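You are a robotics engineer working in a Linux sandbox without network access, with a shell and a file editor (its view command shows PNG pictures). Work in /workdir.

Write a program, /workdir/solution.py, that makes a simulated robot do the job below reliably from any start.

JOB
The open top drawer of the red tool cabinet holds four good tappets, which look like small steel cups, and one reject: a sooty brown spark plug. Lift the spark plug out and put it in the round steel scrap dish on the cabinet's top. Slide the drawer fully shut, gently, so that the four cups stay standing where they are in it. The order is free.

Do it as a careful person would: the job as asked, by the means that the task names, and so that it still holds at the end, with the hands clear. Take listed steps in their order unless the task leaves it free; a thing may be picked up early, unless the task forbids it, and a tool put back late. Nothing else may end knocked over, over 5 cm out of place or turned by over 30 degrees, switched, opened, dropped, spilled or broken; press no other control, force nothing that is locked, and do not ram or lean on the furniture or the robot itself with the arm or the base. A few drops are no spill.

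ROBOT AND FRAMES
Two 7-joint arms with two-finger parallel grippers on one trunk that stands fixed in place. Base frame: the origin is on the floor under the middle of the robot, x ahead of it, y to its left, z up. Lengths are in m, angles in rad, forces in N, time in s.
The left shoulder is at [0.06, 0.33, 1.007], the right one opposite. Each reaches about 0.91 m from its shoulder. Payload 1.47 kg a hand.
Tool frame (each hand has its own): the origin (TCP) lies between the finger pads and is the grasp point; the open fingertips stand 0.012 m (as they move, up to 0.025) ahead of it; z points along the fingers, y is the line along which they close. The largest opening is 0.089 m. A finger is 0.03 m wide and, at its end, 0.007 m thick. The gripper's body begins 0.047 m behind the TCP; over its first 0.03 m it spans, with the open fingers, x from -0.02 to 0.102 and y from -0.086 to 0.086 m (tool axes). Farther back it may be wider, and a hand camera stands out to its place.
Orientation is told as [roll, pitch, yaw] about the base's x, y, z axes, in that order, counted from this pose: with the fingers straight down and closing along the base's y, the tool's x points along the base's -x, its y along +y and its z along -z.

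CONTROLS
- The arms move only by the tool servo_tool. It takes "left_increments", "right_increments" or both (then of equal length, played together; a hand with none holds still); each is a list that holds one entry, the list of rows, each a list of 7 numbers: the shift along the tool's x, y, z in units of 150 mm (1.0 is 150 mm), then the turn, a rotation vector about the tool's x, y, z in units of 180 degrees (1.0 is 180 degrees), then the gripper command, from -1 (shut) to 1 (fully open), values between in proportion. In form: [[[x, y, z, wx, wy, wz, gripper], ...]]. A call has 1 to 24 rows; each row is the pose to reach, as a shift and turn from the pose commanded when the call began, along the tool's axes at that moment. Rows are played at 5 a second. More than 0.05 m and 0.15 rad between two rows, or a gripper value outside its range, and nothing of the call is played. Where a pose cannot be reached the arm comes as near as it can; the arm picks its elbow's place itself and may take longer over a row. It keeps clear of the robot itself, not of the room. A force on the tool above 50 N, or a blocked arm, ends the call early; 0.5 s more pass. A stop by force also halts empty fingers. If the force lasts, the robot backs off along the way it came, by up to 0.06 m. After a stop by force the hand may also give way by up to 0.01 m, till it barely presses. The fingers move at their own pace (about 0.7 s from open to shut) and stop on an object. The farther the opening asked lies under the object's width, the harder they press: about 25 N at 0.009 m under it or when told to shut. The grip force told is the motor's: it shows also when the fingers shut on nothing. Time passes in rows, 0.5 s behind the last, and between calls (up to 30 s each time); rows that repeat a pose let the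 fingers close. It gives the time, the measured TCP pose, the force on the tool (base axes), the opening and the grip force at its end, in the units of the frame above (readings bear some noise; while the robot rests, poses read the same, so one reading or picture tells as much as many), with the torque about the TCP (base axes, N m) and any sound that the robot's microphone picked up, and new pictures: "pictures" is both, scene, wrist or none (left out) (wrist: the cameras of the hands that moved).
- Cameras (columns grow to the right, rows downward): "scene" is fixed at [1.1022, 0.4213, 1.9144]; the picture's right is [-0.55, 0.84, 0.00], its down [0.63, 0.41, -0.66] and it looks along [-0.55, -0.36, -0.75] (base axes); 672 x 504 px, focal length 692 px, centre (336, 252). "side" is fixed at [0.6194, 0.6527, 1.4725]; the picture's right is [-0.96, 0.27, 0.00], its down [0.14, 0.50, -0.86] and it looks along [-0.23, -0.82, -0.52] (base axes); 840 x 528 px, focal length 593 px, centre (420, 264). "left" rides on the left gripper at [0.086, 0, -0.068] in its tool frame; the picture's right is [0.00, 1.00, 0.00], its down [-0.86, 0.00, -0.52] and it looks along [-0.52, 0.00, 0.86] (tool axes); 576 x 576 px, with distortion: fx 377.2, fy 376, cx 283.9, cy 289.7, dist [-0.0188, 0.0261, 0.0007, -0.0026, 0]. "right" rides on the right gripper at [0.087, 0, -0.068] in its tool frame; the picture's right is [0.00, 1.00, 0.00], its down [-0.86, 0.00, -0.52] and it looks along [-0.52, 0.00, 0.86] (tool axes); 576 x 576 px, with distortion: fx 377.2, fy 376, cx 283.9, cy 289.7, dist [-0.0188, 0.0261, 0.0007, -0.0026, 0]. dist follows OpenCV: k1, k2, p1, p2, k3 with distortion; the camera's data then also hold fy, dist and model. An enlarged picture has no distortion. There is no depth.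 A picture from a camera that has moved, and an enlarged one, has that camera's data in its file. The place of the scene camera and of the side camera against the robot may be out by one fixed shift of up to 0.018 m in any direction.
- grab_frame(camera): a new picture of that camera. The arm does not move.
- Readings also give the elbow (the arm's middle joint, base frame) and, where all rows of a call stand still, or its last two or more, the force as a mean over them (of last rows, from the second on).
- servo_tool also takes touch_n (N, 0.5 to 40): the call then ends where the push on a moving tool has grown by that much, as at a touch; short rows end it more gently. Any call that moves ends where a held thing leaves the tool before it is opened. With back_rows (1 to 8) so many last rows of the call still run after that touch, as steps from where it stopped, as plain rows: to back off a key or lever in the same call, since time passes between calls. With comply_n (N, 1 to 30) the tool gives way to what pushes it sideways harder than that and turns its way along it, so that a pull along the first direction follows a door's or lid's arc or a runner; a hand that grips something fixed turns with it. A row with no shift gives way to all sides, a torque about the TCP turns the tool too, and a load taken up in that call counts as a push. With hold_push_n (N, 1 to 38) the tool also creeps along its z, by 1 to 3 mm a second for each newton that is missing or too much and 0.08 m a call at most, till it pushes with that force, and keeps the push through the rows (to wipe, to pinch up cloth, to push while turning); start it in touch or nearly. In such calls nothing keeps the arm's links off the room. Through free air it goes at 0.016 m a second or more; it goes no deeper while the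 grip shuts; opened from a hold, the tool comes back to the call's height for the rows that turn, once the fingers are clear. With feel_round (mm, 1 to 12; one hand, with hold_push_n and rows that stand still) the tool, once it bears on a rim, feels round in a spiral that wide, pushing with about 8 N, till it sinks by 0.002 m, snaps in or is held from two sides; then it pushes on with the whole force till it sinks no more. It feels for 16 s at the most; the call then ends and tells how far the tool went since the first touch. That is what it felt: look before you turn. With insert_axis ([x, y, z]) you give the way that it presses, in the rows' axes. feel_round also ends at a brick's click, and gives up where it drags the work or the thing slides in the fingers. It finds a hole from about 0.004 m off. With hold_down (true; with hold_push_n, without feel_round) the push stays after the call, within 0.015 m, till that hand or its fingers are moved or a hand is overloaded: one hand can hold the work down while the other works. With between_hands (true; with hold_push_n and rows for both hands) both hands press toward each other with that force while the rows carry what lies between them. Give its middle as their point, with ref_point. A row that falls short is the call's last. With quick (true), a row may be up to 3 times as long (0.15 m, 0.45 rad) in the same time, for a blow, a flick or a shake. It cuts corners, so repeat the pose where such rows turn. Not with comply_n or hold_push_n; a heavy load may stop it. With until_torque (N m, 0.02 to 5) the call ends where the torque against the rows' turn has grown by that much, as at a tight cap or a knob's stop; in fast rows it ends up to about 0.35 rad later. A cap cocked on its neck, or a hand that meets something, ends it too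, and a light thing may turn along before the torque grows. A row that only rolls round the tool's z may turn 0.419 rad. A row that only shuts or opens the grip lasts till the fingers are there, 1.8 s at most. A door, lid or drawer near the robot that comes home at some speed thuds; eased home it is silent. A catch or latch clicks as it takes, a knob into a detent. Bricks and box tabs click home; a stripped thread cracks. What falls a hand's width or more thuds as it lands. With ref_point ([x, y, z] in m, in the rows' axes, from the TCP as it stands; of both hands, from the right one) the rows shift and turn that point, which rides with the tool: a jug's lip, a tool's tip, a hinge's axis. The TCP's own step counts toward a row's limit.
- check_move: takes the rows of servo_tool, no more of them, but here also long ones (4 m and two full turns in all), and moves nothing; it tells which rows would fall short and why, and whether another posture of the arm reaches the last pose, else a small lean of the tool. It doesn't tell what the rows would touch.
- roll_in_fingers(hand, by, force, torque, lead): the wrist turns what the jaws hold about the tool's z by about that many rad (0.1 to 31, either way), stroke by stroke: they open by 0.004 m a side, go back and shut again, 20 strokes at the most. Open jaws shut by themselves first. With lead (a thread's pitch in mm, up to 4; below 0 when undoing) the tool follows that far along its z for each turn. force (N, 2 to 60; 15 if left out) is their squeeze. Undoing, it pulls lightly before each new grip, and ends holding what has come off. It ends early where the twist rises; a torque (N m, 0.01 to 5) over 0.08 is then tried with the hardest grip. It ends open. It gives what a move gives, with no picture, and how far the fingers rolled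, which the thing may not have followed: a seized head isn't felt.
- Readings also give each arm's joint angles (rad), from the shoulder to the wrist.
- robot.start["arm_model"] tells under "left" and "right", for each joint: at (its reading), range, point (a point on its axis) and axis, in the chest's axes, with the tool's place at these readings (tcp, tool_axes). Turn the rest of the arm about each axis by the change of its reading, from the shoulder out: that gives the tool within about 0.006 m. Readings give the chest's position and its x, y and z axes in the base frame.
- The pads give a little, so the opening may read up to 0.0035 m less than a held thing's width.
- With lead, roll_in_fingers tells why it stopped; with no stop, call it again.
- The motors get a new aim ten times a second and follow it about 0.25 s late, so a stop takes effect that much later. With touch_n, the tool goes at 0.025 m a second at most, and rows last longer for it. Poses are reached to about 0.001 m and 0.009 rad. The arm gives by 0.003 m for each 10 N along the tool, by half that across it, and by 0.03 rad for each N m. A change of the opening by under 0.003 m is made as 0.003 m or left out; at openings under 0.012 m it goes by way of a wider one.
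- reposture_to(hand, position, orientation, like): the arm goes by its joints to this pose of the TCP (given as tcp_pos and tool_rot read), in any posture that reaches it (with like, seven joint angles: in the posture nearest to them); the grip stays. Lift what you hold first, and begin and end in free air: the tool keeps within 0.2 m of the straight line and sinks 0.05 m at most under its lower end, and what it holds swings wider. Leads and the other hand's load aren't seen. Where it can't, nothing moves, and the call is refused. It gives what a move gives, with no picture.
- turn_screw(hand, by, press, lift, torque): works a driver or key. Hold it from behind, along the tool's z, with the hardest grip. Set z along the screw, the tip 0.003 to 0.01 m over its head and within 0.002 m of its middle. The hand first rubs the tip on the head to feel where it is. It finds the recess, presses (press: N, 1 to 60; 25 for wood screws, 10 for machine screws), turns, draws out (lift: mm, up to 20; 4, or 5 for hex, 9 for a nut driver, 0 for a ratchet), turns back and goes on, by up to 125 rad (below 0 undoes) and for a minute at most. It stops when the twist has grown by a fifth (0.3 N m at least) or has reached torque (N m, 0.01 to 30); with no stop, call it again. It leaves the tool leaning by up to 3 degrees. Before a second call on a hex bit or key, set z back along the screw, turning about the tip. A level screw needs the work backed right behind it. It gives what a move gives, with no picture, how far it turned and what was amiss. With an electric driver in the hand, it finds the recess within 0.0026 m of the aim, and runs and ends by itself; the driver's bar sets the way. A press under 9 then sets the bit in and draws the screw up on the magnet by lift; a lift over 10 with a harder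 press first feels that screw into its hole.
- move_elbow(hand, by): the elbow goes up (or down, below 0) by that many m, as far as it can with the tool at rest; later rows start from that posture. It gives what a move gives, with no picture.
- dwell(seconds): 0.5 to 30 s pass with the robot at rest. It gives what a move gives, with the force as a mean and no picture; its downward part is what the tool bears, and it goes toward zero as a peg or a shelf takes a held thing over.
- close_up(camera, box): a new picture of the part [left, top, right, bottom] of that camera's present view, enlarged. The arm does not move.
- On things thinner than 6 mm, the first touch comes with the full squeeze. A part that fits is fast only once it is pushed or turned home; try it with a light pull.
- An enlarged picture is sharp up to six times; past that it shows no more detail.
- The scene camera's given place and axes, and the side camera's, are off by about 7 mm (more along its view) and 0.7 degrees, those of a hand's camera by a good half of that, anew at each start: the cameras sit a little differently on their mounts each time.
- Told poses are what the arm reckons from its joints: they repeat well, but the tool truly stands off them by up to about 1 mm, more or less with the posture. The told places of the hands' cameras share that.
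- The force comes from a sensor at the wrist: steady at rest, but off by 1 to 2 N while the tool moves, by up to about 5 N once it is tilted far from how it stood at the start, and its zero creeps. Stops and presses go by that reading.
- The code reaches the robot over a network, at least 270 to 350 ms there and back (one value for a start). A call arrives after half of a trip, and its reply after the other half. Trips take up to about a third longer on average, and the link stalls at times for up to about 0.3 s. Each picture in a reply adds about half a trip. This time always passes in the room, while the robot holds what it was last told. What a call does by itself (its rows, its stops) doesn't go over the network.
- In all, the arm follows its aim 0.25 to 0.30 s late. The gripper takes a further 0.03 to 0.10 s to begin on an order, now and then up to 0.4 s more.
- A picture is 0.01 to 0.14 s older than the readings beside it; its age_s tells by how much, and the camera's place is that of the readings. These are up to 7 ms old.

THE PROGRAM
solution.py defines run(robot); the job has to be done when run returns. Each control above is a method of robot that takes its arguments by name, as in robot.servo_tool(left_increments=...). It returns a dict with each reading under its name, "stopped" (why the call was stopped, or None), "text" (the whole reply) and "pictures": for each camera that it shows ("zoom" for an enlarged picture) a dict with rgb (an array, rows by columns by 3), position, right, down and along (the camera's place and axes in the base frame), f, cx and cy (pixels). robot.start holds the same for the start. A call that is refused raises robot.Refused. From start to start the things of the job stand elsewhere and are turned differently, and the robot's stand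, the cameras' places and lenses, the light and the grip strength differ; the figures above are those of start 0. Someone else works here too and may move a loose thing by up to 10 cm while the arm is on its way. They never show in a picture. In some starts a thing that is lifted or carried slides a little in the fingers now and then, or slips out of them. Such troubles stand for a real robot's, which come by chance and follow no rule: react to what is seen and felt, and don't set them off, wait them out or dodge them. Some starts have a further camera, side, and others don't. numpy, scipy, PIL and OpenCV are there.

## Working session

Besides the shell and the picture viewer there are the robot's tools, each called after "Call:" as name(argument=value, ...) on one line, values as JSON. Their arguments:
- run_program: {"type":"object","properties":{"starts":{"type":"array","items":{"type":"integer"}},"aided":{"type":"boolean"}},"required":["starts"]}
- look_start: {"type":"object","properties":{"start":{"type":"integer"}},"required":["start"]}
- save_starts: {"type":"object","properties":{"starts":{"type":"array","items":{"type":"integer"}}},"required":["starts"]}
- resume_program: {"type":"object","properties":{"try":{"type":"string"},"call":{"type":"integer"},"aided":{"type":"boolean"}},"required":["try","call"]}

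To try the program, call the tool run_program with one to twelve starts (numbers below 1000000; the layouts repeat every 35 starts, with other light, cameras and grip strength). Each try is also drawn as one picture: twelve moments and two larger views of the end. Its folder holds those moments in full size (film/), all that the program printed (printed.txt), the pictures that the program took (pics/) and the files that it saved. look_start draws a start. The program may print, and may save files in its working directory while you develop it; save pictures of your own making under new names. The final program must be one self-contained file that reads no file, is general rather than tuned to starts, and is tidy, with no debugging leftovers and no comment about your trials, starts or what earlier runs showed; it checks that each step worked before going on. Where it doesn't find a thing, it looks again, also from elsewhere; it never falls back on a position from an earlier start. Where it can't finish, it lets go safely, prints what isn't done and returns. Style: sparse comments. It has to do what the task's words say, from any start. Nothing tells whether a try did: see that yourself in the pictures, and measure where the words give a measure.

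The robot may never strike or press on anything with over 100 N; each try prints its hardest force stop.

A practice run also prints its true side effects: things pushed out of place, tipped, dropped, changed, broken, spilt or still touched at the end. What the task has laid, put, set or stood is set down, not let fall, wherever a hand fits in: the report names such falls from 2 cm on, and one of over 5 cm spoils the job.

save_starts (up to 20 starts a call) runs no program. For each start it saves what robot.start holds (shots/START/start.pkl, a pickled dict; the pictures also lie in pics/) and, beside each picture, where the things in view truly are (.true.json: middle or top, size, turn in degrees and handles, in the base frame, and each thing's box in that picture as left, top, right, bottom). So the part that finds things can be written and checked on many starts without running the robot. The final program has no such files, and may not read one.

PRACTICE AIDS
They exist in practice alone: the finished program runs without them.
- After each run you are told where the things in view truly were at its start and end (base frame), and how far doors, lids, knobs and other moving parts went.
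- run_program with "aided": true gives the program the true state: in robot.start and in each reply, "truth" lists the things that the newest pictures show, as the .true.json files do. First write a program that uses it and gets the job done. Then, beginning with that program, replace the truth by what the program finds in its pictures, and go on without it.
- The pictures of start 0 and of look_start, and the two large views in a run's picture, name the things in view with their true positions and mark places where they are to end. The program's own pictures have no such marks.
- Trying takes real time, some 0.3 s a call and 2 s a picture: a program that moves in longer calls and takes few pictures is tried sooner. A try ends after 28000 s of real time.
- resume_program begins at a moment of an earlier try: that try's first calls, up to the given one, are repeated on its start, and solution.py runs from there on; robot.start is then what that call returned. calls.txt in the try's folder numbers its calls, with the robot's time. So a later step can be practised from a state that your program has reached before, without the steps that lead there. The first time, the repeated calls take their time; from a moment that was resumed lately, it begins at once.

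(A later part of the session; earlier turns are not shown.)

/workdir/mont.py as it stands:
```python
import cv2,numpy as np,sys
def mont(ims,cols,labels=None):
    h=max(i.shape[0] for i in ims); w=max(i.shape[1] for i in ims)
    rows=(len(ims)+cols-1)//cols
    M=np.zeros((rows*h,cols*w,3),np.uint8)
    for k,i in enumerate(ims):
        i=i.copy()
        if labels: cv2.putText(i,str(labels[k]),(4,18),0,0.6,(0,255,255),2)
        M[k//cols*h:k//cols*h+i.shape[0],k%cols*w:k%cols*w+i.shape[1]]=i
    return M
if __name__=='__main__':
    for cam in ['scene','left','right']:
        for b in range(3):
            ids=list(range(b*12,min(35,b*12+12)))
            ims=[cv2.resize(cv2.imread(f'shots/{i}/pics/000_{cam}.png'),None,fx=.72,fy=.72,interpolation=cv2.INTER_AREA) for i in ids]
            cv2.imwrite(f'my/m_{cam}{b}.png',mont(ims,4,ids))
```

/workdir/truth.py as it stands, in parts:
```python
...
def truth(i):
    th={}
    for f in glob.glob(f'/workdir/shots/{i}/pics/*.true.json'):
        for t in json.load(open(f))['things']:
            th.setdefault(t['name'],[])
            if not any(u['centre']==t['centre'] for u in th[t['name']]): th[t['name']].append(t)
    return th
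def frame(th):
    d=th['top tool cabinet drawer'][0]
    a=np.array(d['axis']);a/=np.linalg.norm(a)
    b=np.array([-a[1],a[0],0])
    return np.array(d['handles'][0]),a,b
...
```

View /workdir/my/m_scene0.png

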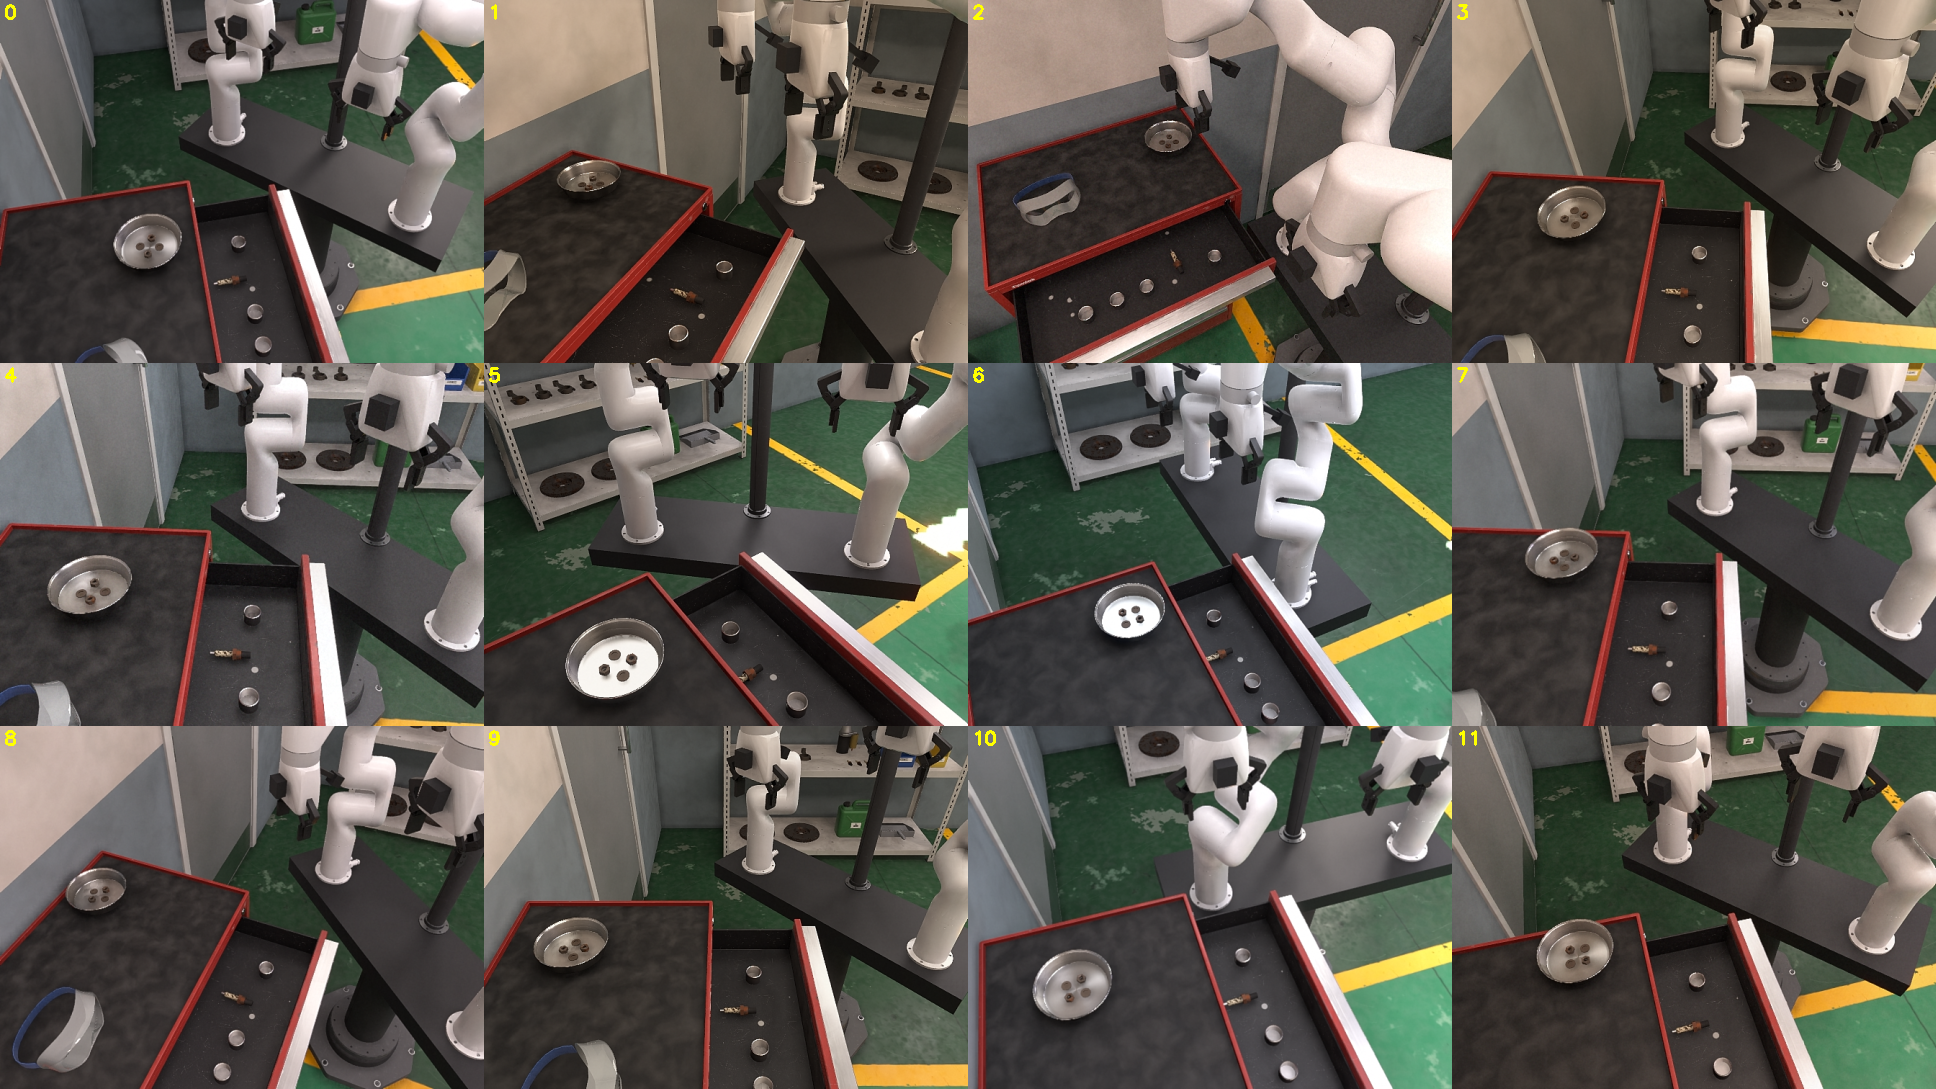

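View /workdir/my/m_scene1.png

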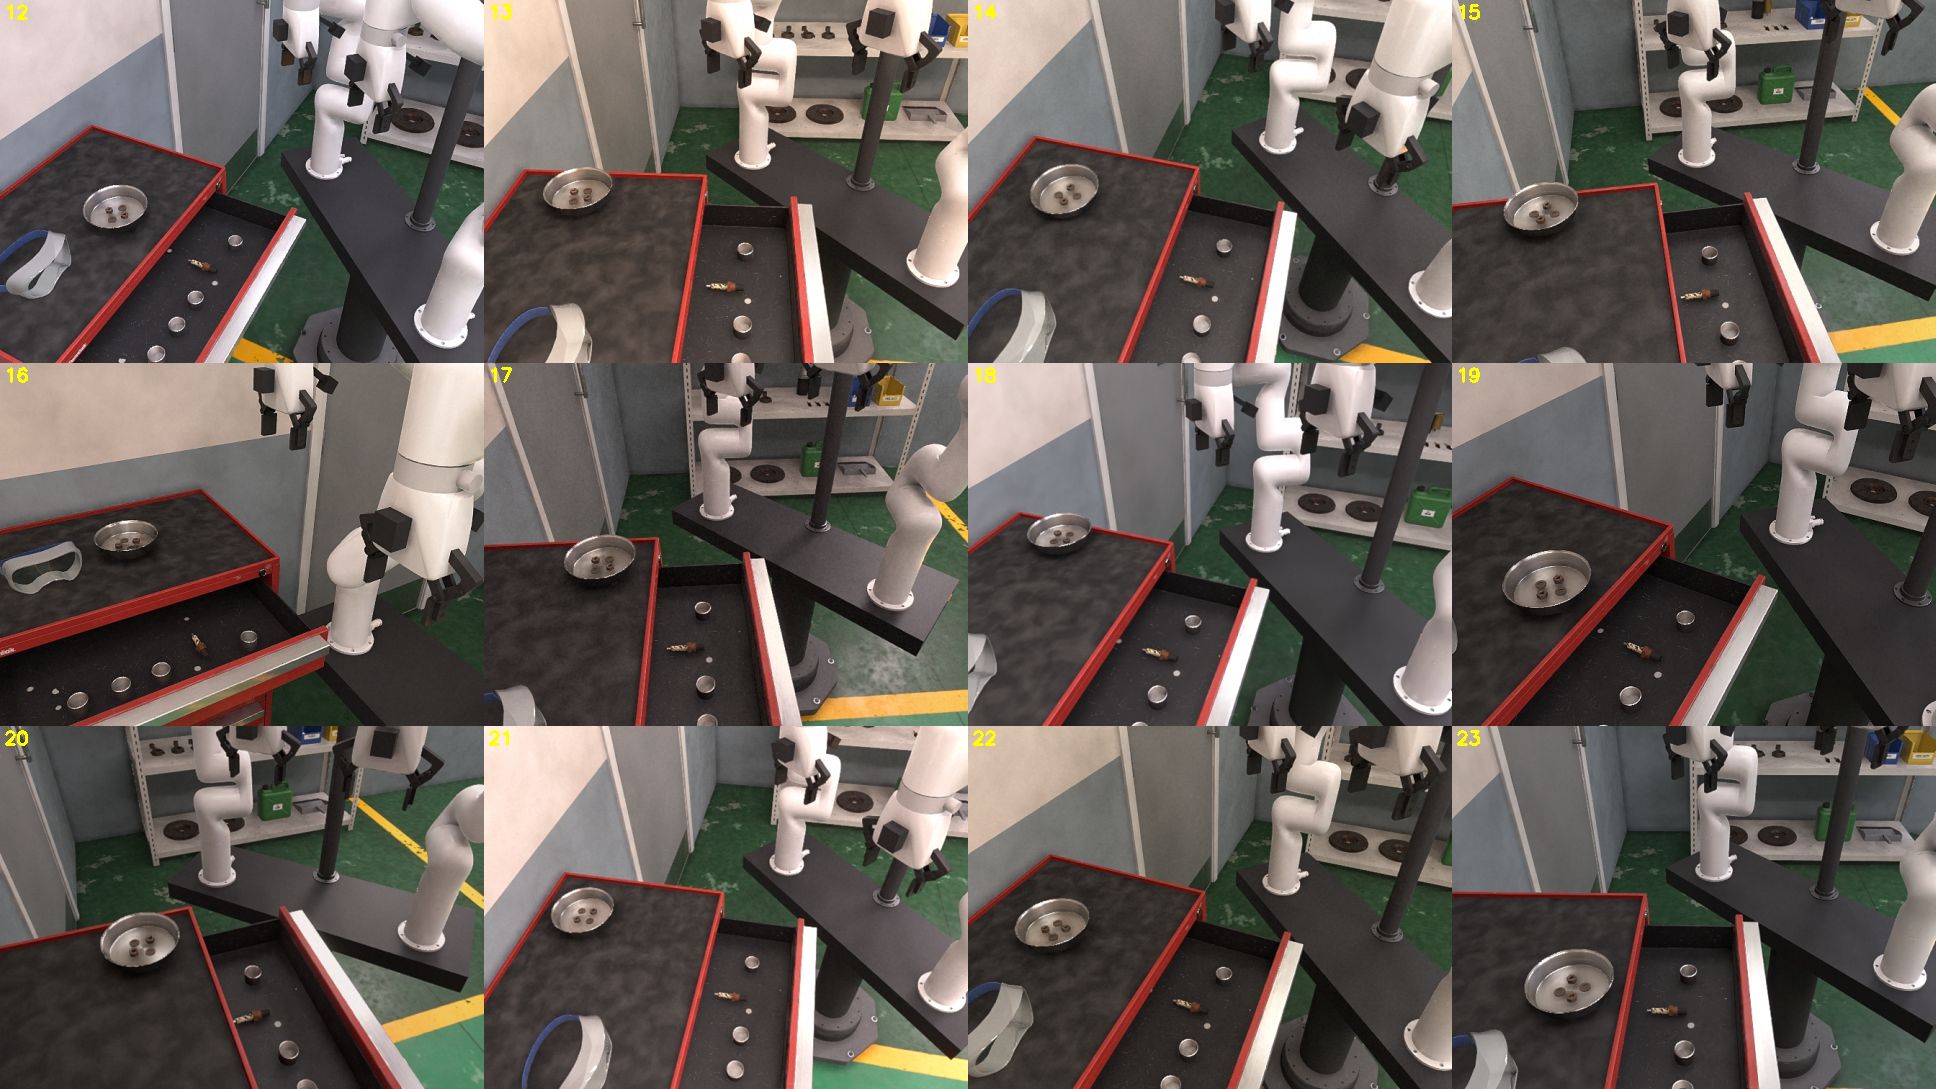

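View /workdir/my/m_scene2.png

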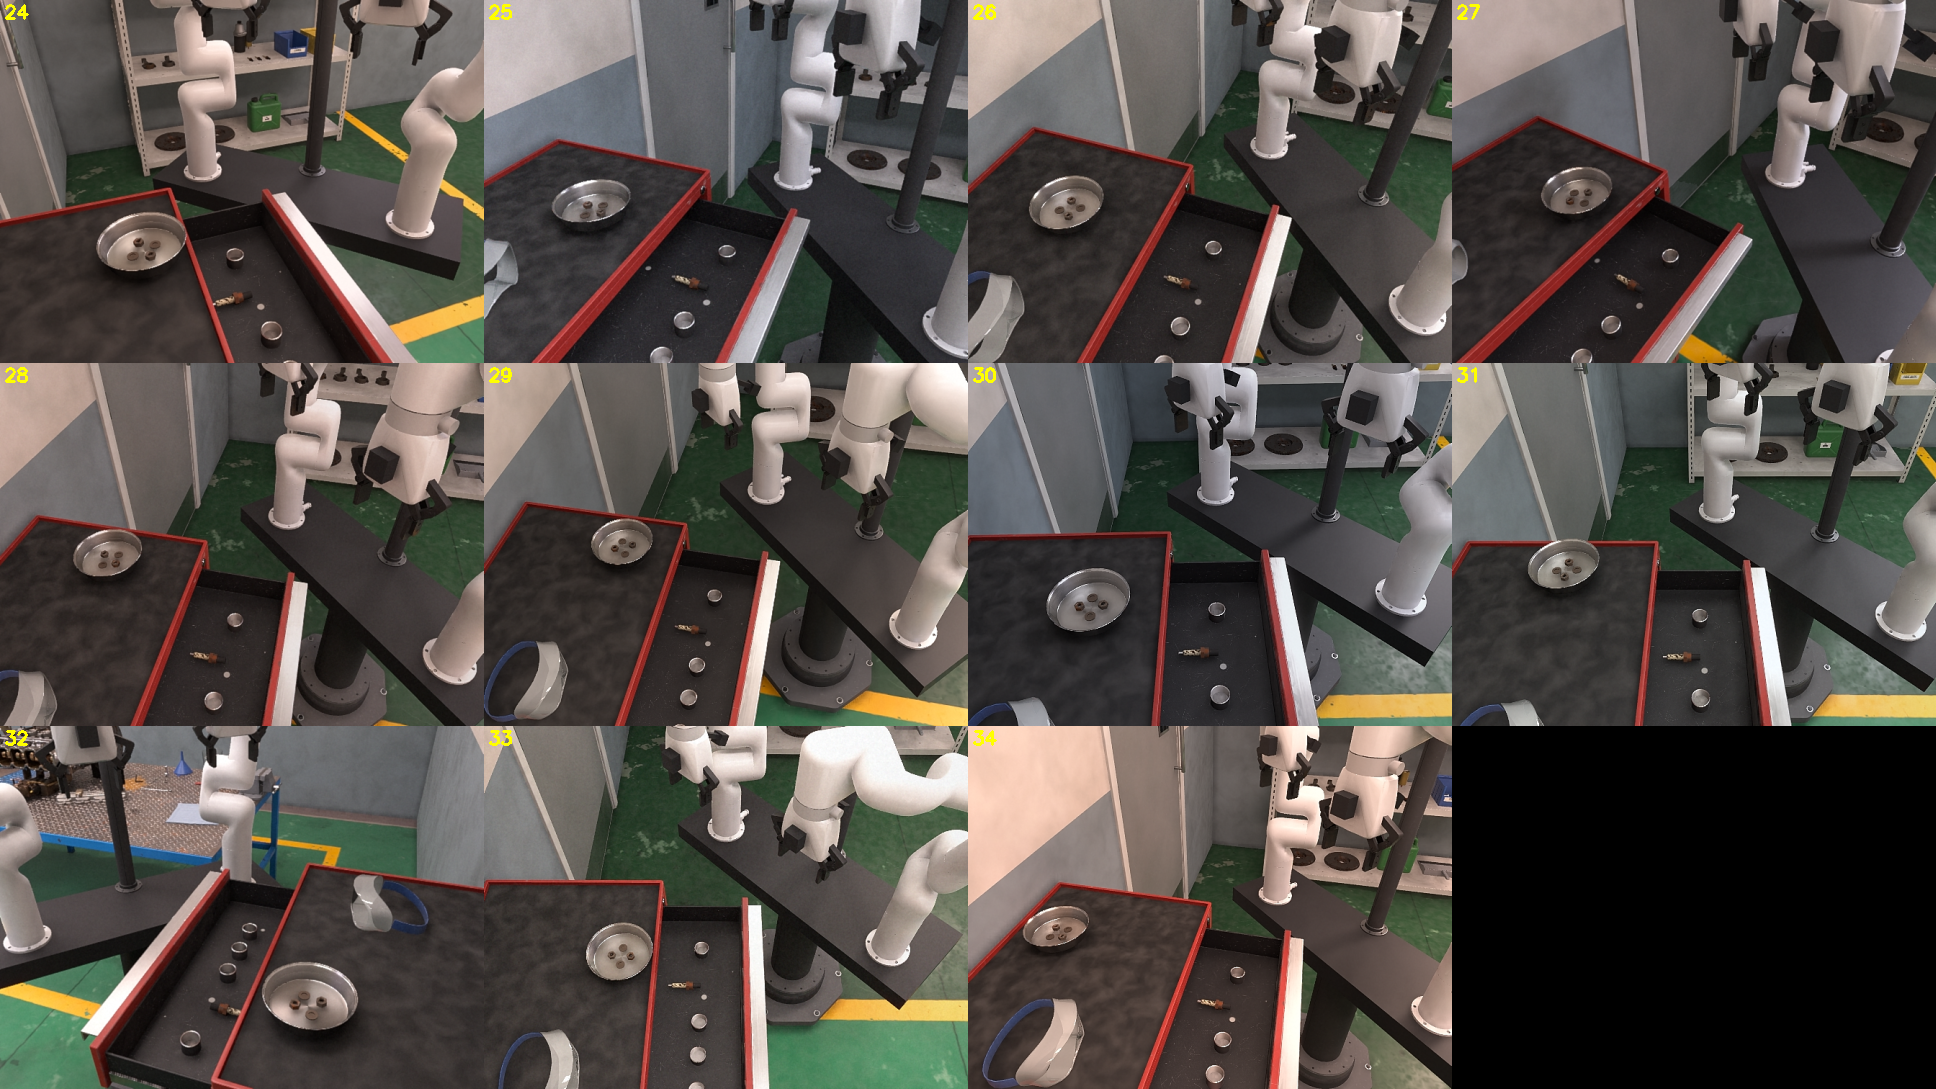

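View /workdir/my/m_right0.png

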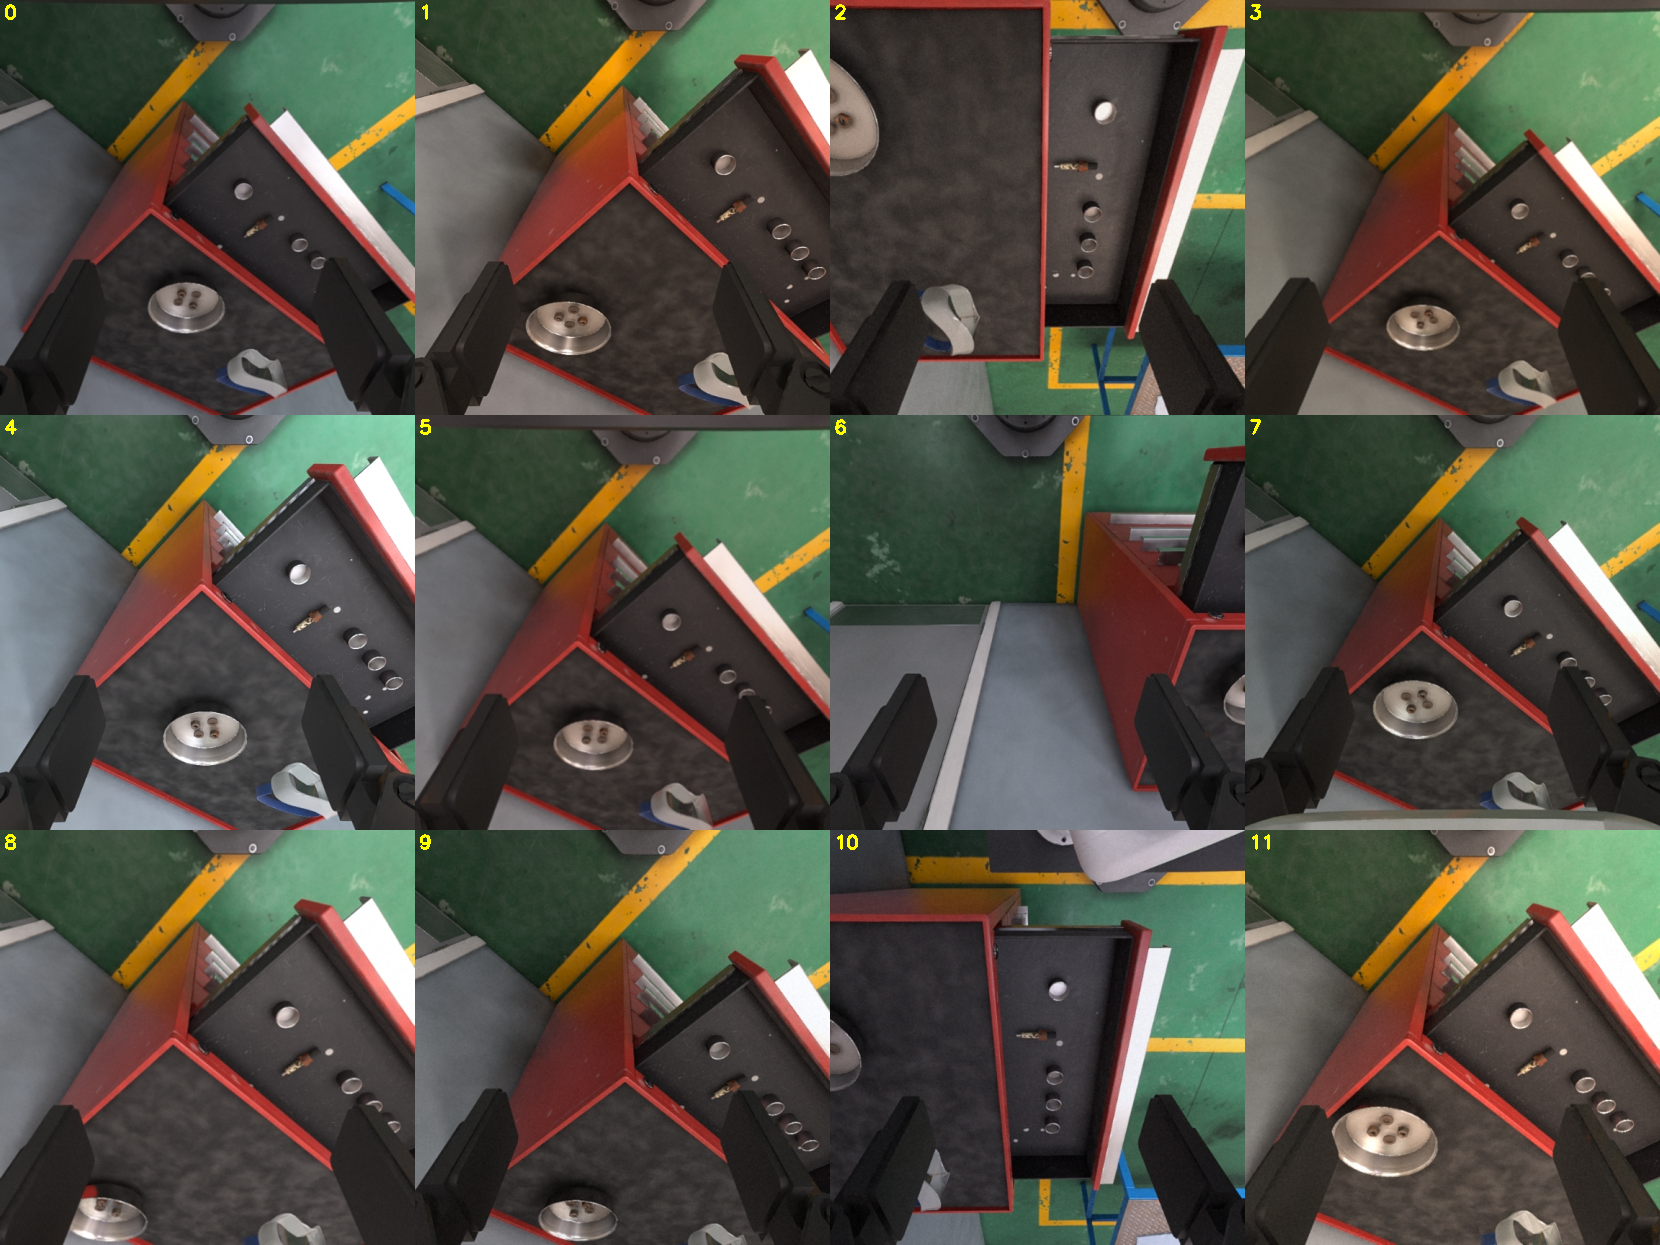

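View /workdir/my/m_left0.png

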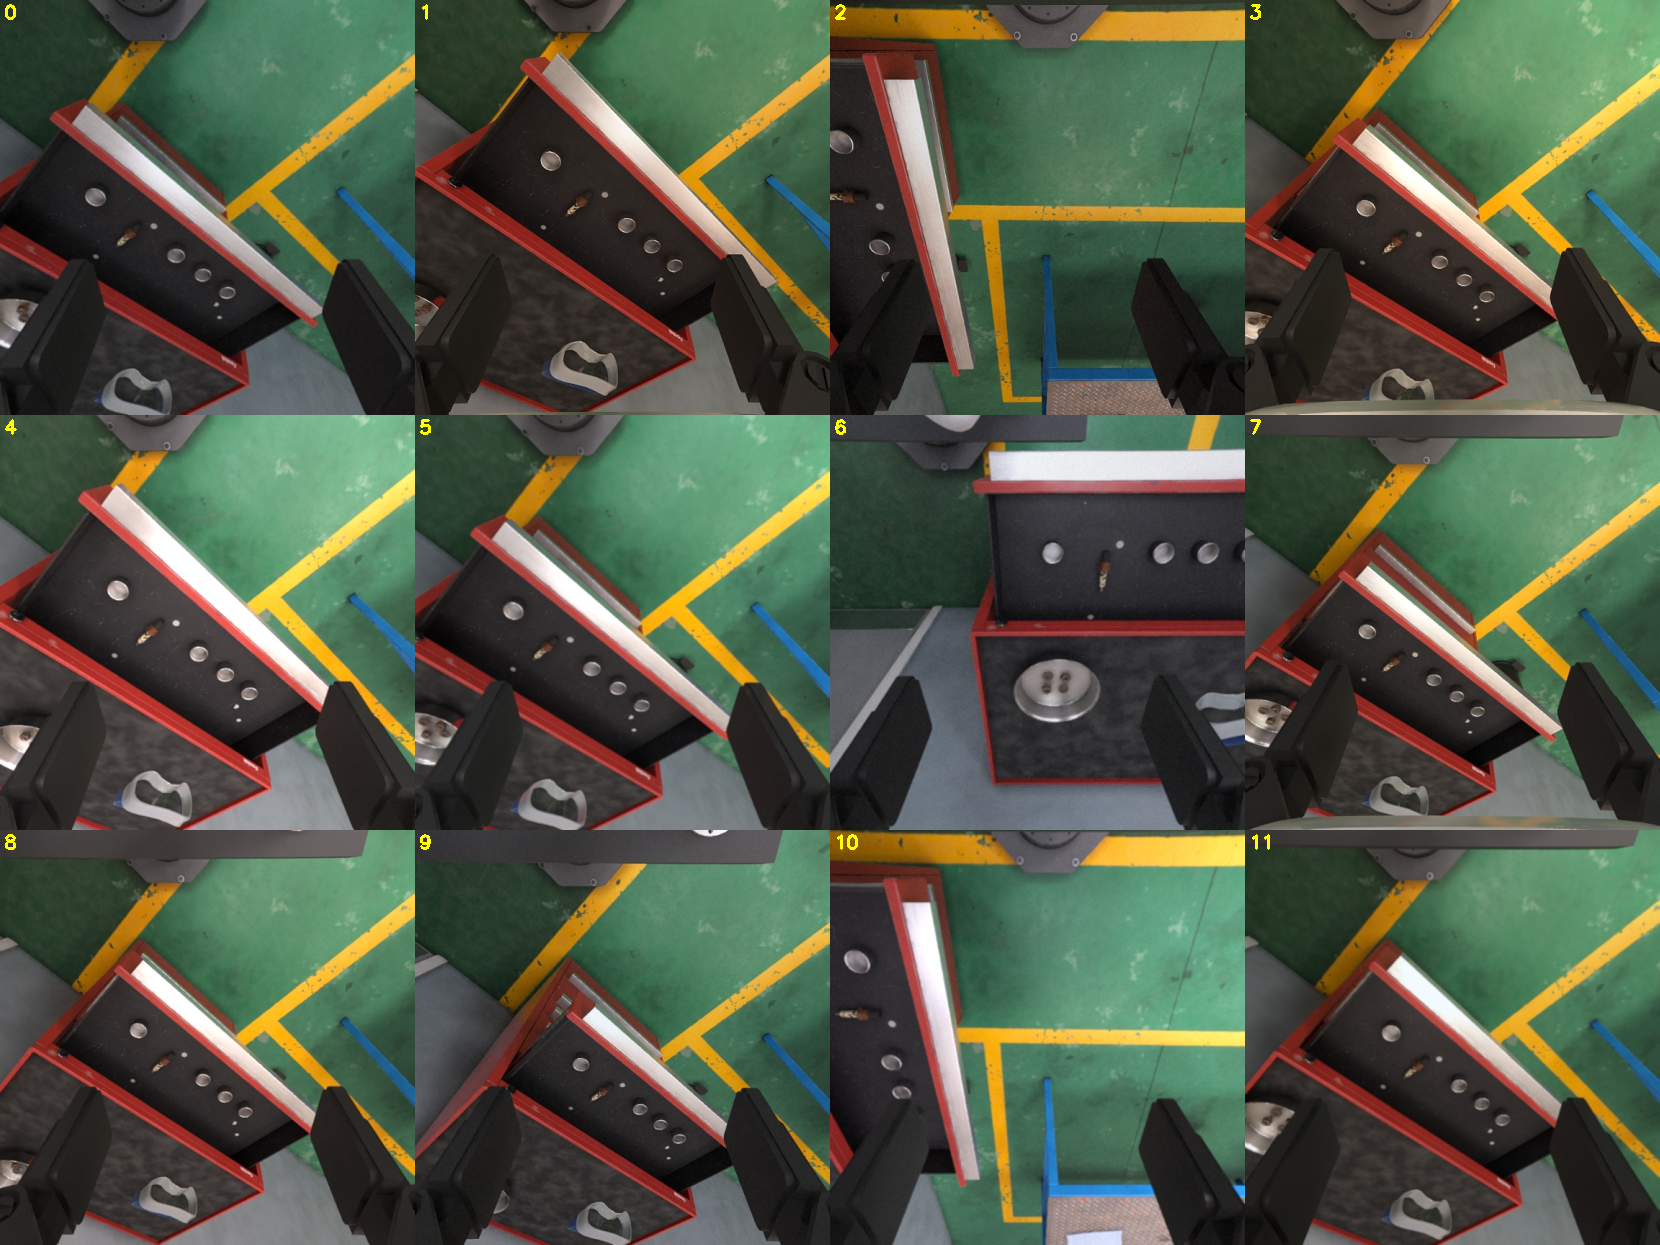

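Call:
look_start(start=32)

```text
t: 0.0
left_tcp_pos: [0.3451, 0.1849, 1.2492]
left_tool_rot: [-0.002, -0.002, 0.0]
left_contact_force: [0.0, 0.0, 0.0]
left_ft_torque: [0.0, 0.0, 0.0]
left_gripper_width: 0.0887
left_grip_force: 0.2
left_joint angles: [0.874, -0.36, -0.267, 1.545, -0.099, 1.941, -2.555]
left_elbow: [0.0351, 0.3819, 1.2989]
right_tcp_pos: [0.3732, -0.1178, 1.2393]
right_tool_rot: [0.0, 0.0, 0.002]
right_contact_force: [0.0, 0.0, 0.0]
right_ft_torque: [0.0, 0.0, 0.0]
right_gripper_width: 0.0887
right_grip_force: 0.1
right_joint angles: [0.791, -0.175, -0.161, 1.422, -0.03, 1.892, -2.52]
right_elbow: [0.066, -0.336, 1.305]
chest position: [0.0001, 0.0001, 1.0071]
chest axes: [[1.0, 0.0004, 0.0], [-0.0004, 1.0, 0.0], [0.0, 0.0, 1.0]]
pictures: runs/003_start32/pics/000_scene.png, runs/003_start32/pics/000_right.png, runs/003_start32/pics/000_left.png, runs/003_start32/pics/000_side.png
```

```bash
cd /workdir; cat > geo.py <<'E'
import numpy as np,cv2,pickle
from truth import *
def project(c,P):
    d=np.asarray(P,float)-np.asarray(c['position'])
    z=d@np.asarray(c['along']); x=d@np.asarray(c['right'])/z; y=d@np.asarray(c['down'])/z
    if 'dist' in c:
        k1,k2,p1,p2,k3=c['dist']; r=x*x+y*y
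        g=1+k1*r+k2*r*r+k3*r**3
        x,y=x*g+2*p1*x*y+p2*(r+2*x*x),y*g+p1*(r+2*y*y)+2*p2*x*y
    return np.stack([c['f']*x+c['cx'],c.get('fy',c['f'])*y+c['cy']],-1)
def ortho(c,h,a,b,z,ar,br,res):
    A,B=np.meshgrid(np.arange(*ar,res),np.arange(*br,res))
    P=h*[1,1,0]+A[...,None]*a+B[...,None]*b+[0,0,z]
    uv=project(c,P).astype(np.float32)
    im=cv2.remap(c['rgb'],uv[...,0],uv[...,1],cv2.INTER_CUBIC)[...,::-1].copy()
    return im
def grid(im,ar,br,res,st=0.05):
    for v in np.arange(np.ceil(ar[0]/st)*st,ar[1],st):
        x=int(round((v-ar[0])/res)); im[::4,min(x,im.shape[1]-1)]=(255,255,0); cv2.putText(im,'%.2f'%v,(x-12,10),0,.33,(0,255,255))
    for v in np.arange(np.ceil(br[0]/st)*st,br[1],st):
        y=int(round((v-br[0])/res)); im[min(y,im.shape[0]-1),::4]=(255,255,0); cv2.putText(im,'%.2f'%v,(0,y),0,.33,(0,255,255))
    return im
def load(i): return pickle.load(open(f'/workdir/shots/{i}/start.pkl','rb'))
E
python3 -c "
from geo import *
from mont import mont
ims=[]
for i,cam in [(2,'scene'),(2,'right'),(4,'left'),(12,'scene')]:
    s=load(i);h,a,b=frame(truth(i))
    ar=(-.8,.1);br=(-.42,.42)
    ims.append(grid(ortho(s['pictures'][cam],h,a,b,0.972,ar,br,.001),ar,br,.001))
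cv2.imwrite('my/a.png',mont(ims,2))
"
```

```text
(no output)
```

View /workdir/my/a.png

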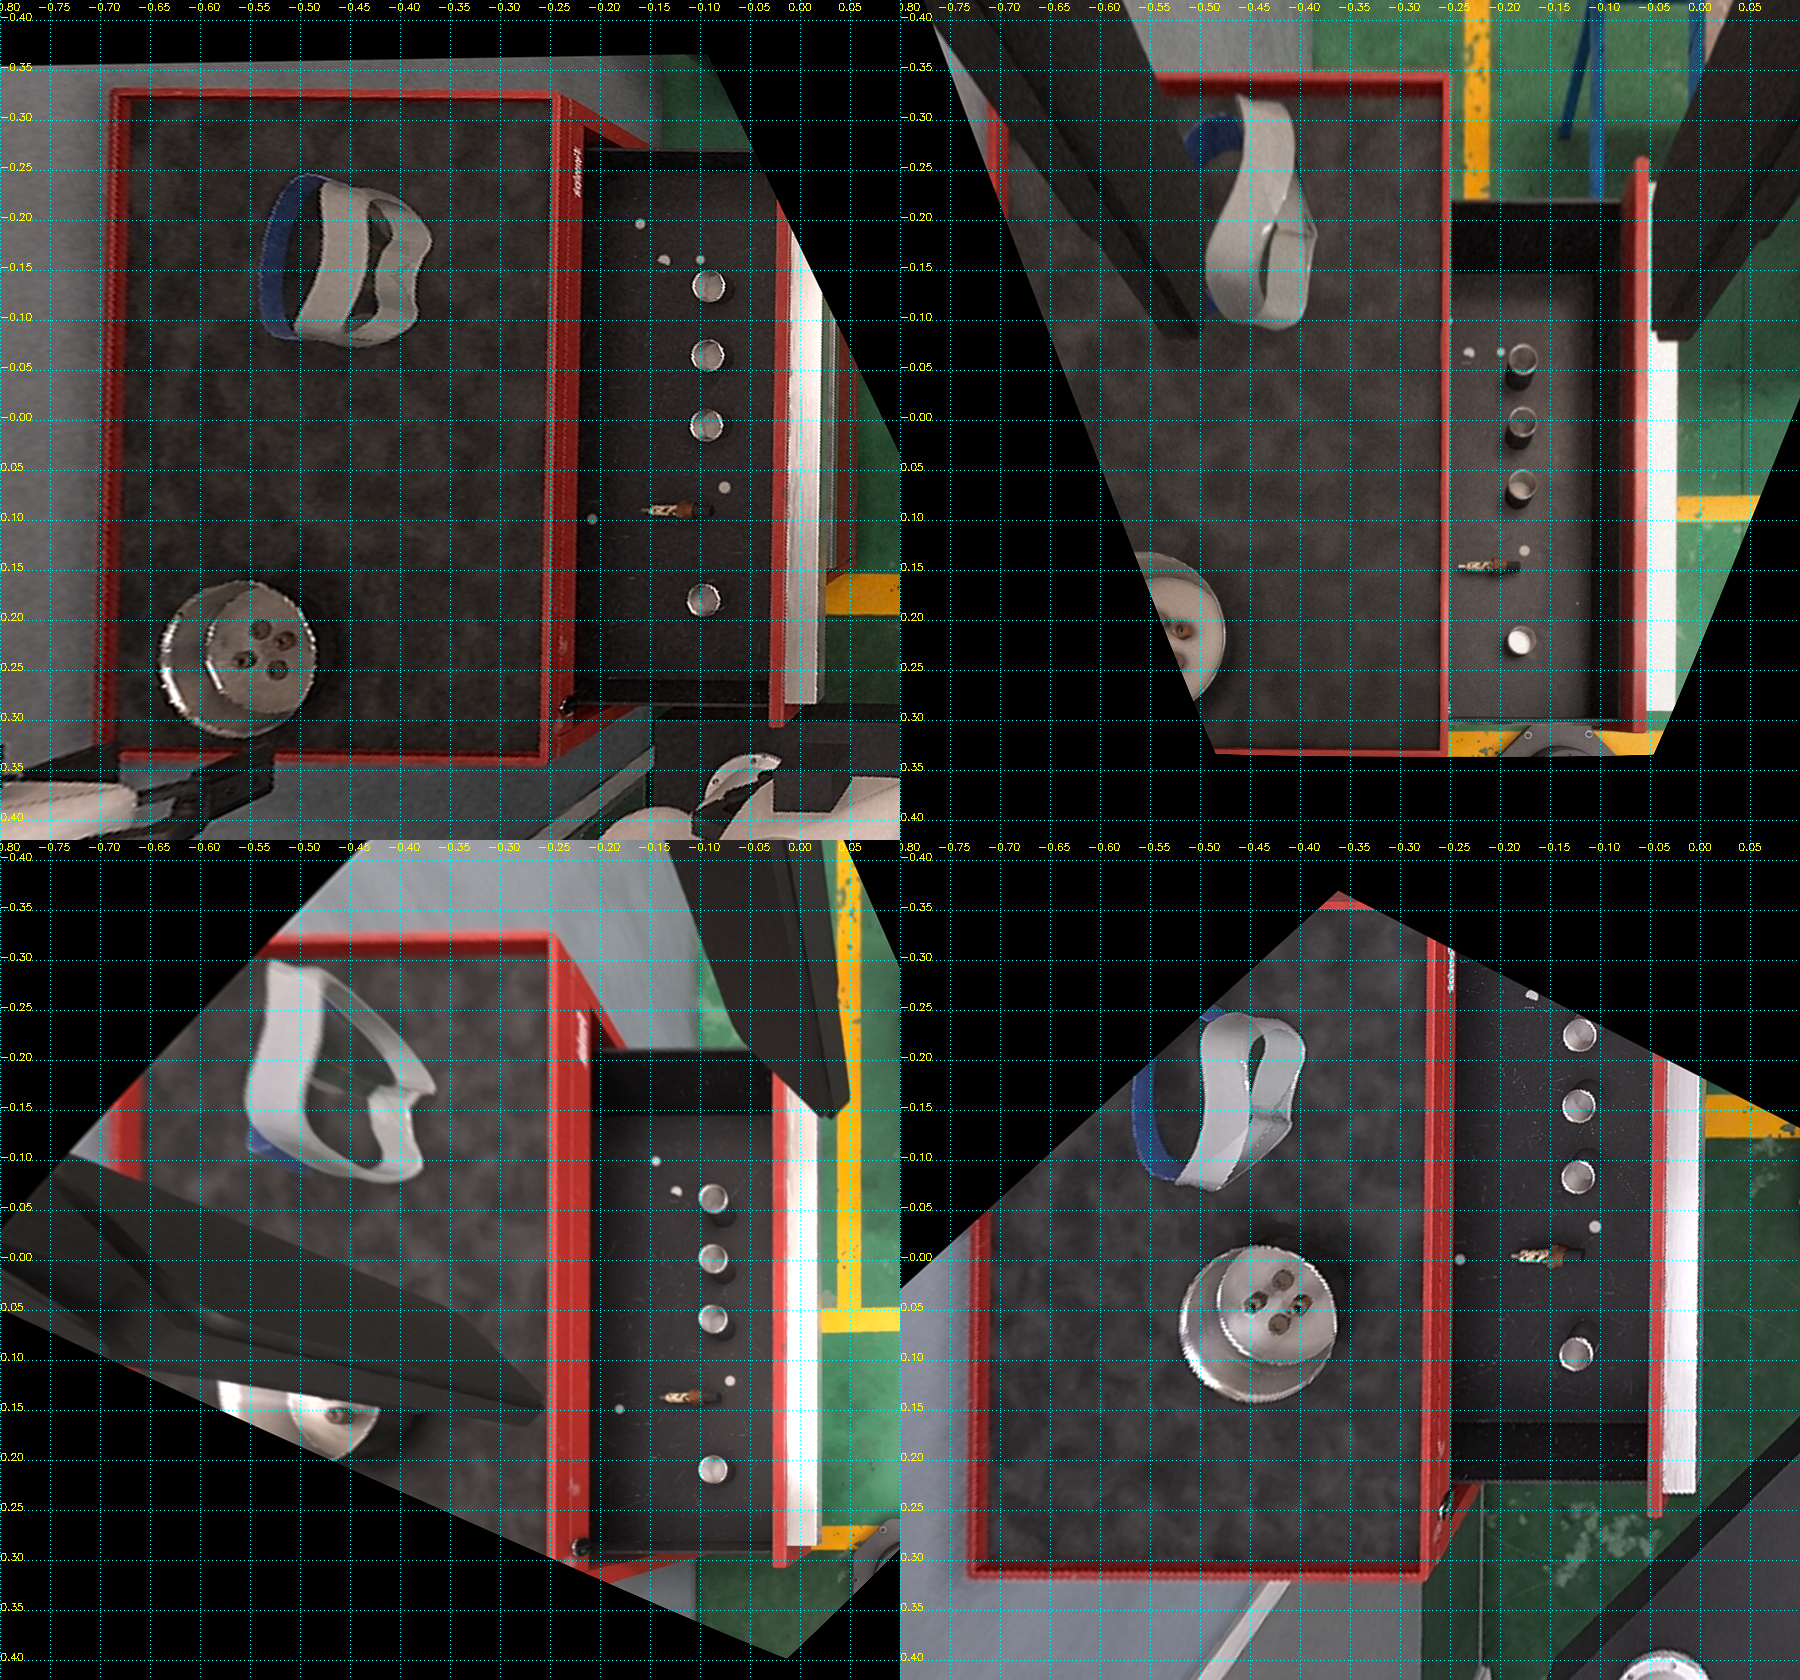

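```bash
cd /workdir; cat > xlib.py <<'E'
import numpy as np, pickle
from scipy.spatial.transform import Rotation as Rot
R0=np.diag([-1.,1,-1]); UP=np.array([0,0,1.])
def rv(v): return Rot.from_rotvec(v).as_matrix()
def frame_from(x,z):
    z=np.asarray(z,float)/np.linalg.norm(z); x=np.asarray(x,float); x=x-z*(x@z); x/=np.linalg.norm(x)
    return np.column_stack([x,np.cross(z,x),z])
class B:
    def __init__(s,robot):
        s.r=robot; s.st=robot.start; s.g={'left':1.,'right':1.}; s.n=0
    def pose(s,h):
        return np.array(s.st[h+'_tcp_pos']),Rot.from_euler('xyz',s.st[h+'_tool_rot']).as_matrix()@R0
    def rows(s,h,poses,g):
        p,R=s.pose(h)
        return [[*map(float,R.T@(q-p)/.15),*map(float,Rot.from_matrix(R.T@Q).as_rotvec()/np.pi),g] for q,Q in poses]
    def go(s,h,q,Q=None,g=None,step=.04,pic=None,**kw):
        if g is not None: s.g[h]=g
        p,R=s.pose(h); q=np.array(q,float); Q=R if Q is None else Q
        w=Rot.from_matrix(Q@R.T).as_rotvec()
        n=max(1,int(np.ceil(max(np.linalg.norm(q-p)/step,np.linalg.norm(w)/.13))))
        P=[(p+(q-p)*k/n,rv(w*k/n)@R) for k in range(1,n+1)]
        while P:
            c,P=P[:24],P[24:]
            a=dict(kw)
            if pic and not P: a['pictures']=pic
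            s.st=s.r.servo_tool(**{h+'_increments':[s.rows(h,c,s.g[h])]},**a)
            if s.st['stopped']: break
        p,R=s.pose(h)
        print(h,'t',s.st['t'],'err',np.round(p-q,4),round(np.linalg.norm(Rot.from_matrix(Q@R.T).as_rotvec()),3),'F',s.st[h+'_contact_force'],'w',s.st[h+'_gripper_width'],s.st[h+'_grip_force'],'q',s.st[h+'_joint angles'],s.st['stopped'])
        if pic: s.save(s.st)
        return s.st
    def save(s,r):
        pickle.dump(dict(r),open('x%02d.pkl'%s.n,'wb')); s.n+=1
def tr(r):
    t=r['truth']
    if isinstance(t,dict): t=[x for v in t.values() for x in (v['things'] if isinstance(v,dict) else v)]
    return {x['name']:x for x in t}
E
cat xlib.py > solution.py; cat >> solution.py <<'E'
def run(robot):
    b=B(robot); print(robot.start['truth'])
    T=tr(robot.start); d=T['top tool cabinet drawer']
    a=np.array(d['axis']);a/=np.linalg.norm(a); l=np.cross(UP,a); H=np.array(d['handles'][0])
    P=np.array(T['sooty spark plug']['centre']); D=np.array(T['steel parts dish']['centre'])
    Q=frame_from(a,-UP)
    c=robot.check_move(right_increments=[b.rows('right',[(P+.2*UP,Q),(P,Q),(P+.2*UP,Q),(D+[.3,0,0],Q)],1)]); print(c)
    b.go('left',[.25,.5,1.25])
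    print(b.st['text'])
    b.go('right',P+.3*UP,Q,pic='both')
    b.go('right',P+.2*UP+.01*a,Q,pic='both',g=0)
    b.save(robot.close_up(camera='right',box=[188,100,388,300]))
    b.save(robot.close_up(camera='side',box=[200,100,500,400]))
    b.go('right',P+.1*UP+.015*a,Q,pic='both')
    b.go('right',P+.05*UP+.015*a,Q,pic='both',touch_n=5)
    b.go('right',P+.25*UP+.015*a,Q)
    b.go('right',D+.15*UP,Q,pic='both',g=1)
    b.go('right',D+.12*UP+[-.05,0,0],frame_from([-1,0,0],[.5,0,-1]),pic='both')
    b.go('right',[.35,-.3,1.25],R0)
    b.go('left',H+.15*a+.2*UP,frame_from(-a,-UP-.3*a)@rv([0,0,np.pi]),pic='both')
    b.go('left',H+.15*a+.05*UP+.25*l,frame_from(a,-UP-.8*a),pic='both')
    b.go('left',H+.1*a+.3*UP,frame_from(a,-UP),pic='both')
E
```

```text
(no output)
```

Call:
run_program(starts=[0], aided=true)

```text
start 0: the program ran to its end; ended at 34 s after 15 calls; force stops 0; side effects: none; picture: runs/004_start0/film.png
truly, at the start (base frame, m): sooty spark plug middle [0.587, 0.05, 0.848], turned -135.0 degrees; steel parts dish middle [0.675, -0.107, 0.981], turned -152.0 degrees; top tool cabinet drawer middle [0.633, 0.145, 0.863], slid to 0.22 (shut 0.0, open 0.375)
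truly, at the end (base frame, m): sooty spark plug middle [0.587, 0.05, 0.848], turned -135.0 degrees; steel parts dish middle [0.675, -0.107, 0.981], turned -152.0 degrees; top tool cabinet drawer middle [0.633, 0.145, 0.863], slid to 0.22 (shut 0.0, open 0.375); bucket tappet middle [0.629, 0.149, 0.85], turned -135.0 degrees; rusty nut middle [0.655, -0.118, 0.978], turned -152.0 degrees
truly, parts that move: top tool cabinet drawer slides from 0 (shut) to 375 (open) mm: 220 at the start, 220 to 220 on the way, 220 at the end
 'pictures': {}}
left t 2.7 err [-0.0007  0.     -0.0003] 0.004 F [-0.4, -0.4, 0.1] w 0.0888 0.0 q [1.14, -1.016, -0.497, 1.58, -0.649, 2.405, -2.794] None
t: 2.7
left_tcp_pos: [0.2493, 0.5, 1.2497]
left_tool_rot: [-0.002, -0.001, -0.002]
left_contact_force: [-0.4, -0.4, 0.1]
left_ft_torque: [0.06, -0.05, 0.0]
left_gripper_width: 0.0888
left_grip_force: 0.0
left_joint angles: [1.14, -1.016, -0.497, 1.58, -0.649, 2.405, -2.794]
left_elbow: [-0.0109, 0.545, 1.2011]
right_tcp_pos: [0.3123, -0.0724, 1.2814]
right_tool_rot: [0.0, 0.0, 0.0]
right_contact_force: [0.2, -0.4, -0.6]
right_ft_torque: [0.04, 0.02, -0.01]
right_gripper_width: 0.0888
right_grip_force: 0.0
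right_joint angles: [0.731, -0.129, 0.056, 1.232, 0.007, 2.04, -2.353]
right_elbow: [0.0691, -0.3181, 1.3039]
left joints allow a turn about the tool's z of: [0.698, -6.283]
chest position: [0.0002, -0.0, 1.007]
chest axes: [[1.0, 0.0, -0.0001], [0.0, 1.0, 0.0001], [0.0001, -0.0001, 1.0]]
right t 5.2 err [-0.0782 -0.0348  0.0368] 0.221 F [0.0, -0.4, -0.3] w 0.0888 0.1 q [0.66, 0.703, -0.017, 0.354, 0.014, 2.084, -1.925] None
right t 7.8 err [-0.0003 -0.0002  0.0009] 0.006 F [0.3, 0.1, 0.0] w 0.0448 0.0 q [0.653, 0.745, -0.028, 0.731, 0.017, 1.662, -1.726] None
right t 10.9 err [ 0.0001 -0.0001 -0.001 ] 0.008 F [0.1, -0.1, -0.6] w 0.0448 0.1 q [0.656, 0.663, -0.014, 1.162, 0.009, 1.321, -1.707] None
right t 14.1 err [-0.0004 -0.0008 -0.0002] 0.004 F [-0.1, 0.0, -0.1] w 0.0448 0.1 q [0.679, 0.675, -0.047, 1.286, 0.031, 1.178, -1.728] None
right t 16.5 err [-0.0003 -0.0003 -0.0309] 0.003 F [-0.1, -0.2, 0.1] w 0.0444 0.1 q [0.653, 0.862, -0.019, 0.471, 0.016, 1.81, -1.716] None
right t 17.8 err [-0.0779  0.129  -0.0503] 0.008 F [0.0, 0.0, -0.3] w 0.0888 0.1 q [0.583, 0.909, -0.019, 0.342, 0.017, 1.883, -1.775] None
right t 20.5 err [-0.0006  0.0003 -0.0004] 0.006 F [-0.7, 1.2, -0.5] w 0.0888 0.0 q [0.415, 0.115, 0.021, 1.677, -0.234, 0.941, -2.609] None
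right t 23.8 err [-0.0006 -0.0002  0.    ] 0.007 F [0.0, -0.2, 0.1] w 0.0888 0.1 q [0.333, -0.438, -0.138, 1.614, -0.065, 1.953, -2.958] None
left t 26.9 err [ 0.0006  0.0013 -0.0002] 0.003 F [-0.1, -0.3, 0.1] w 0.0888 0.0 q [1.663, -1.477, -0.677, 2.084, -0.963, 1.963, -3.058] None
left t 29.8 err [0.0108 0.0092 0.0095] 0.024 F [0.1, -0.1, 0.1] w 0.0888 0.1 q [1.11, -2.019, -0.545, 3.163, -0.747, 1.382, -2.833] None
left t 33.0 err [ 0.0012 -0.     -0.0001] 0.005 F [-0.5, -0.5, 0.1] w 0.0888 0.1 q [2.131, -1.042, -0.757, 1.405, -0.983, 2.347, -3.056] None
```

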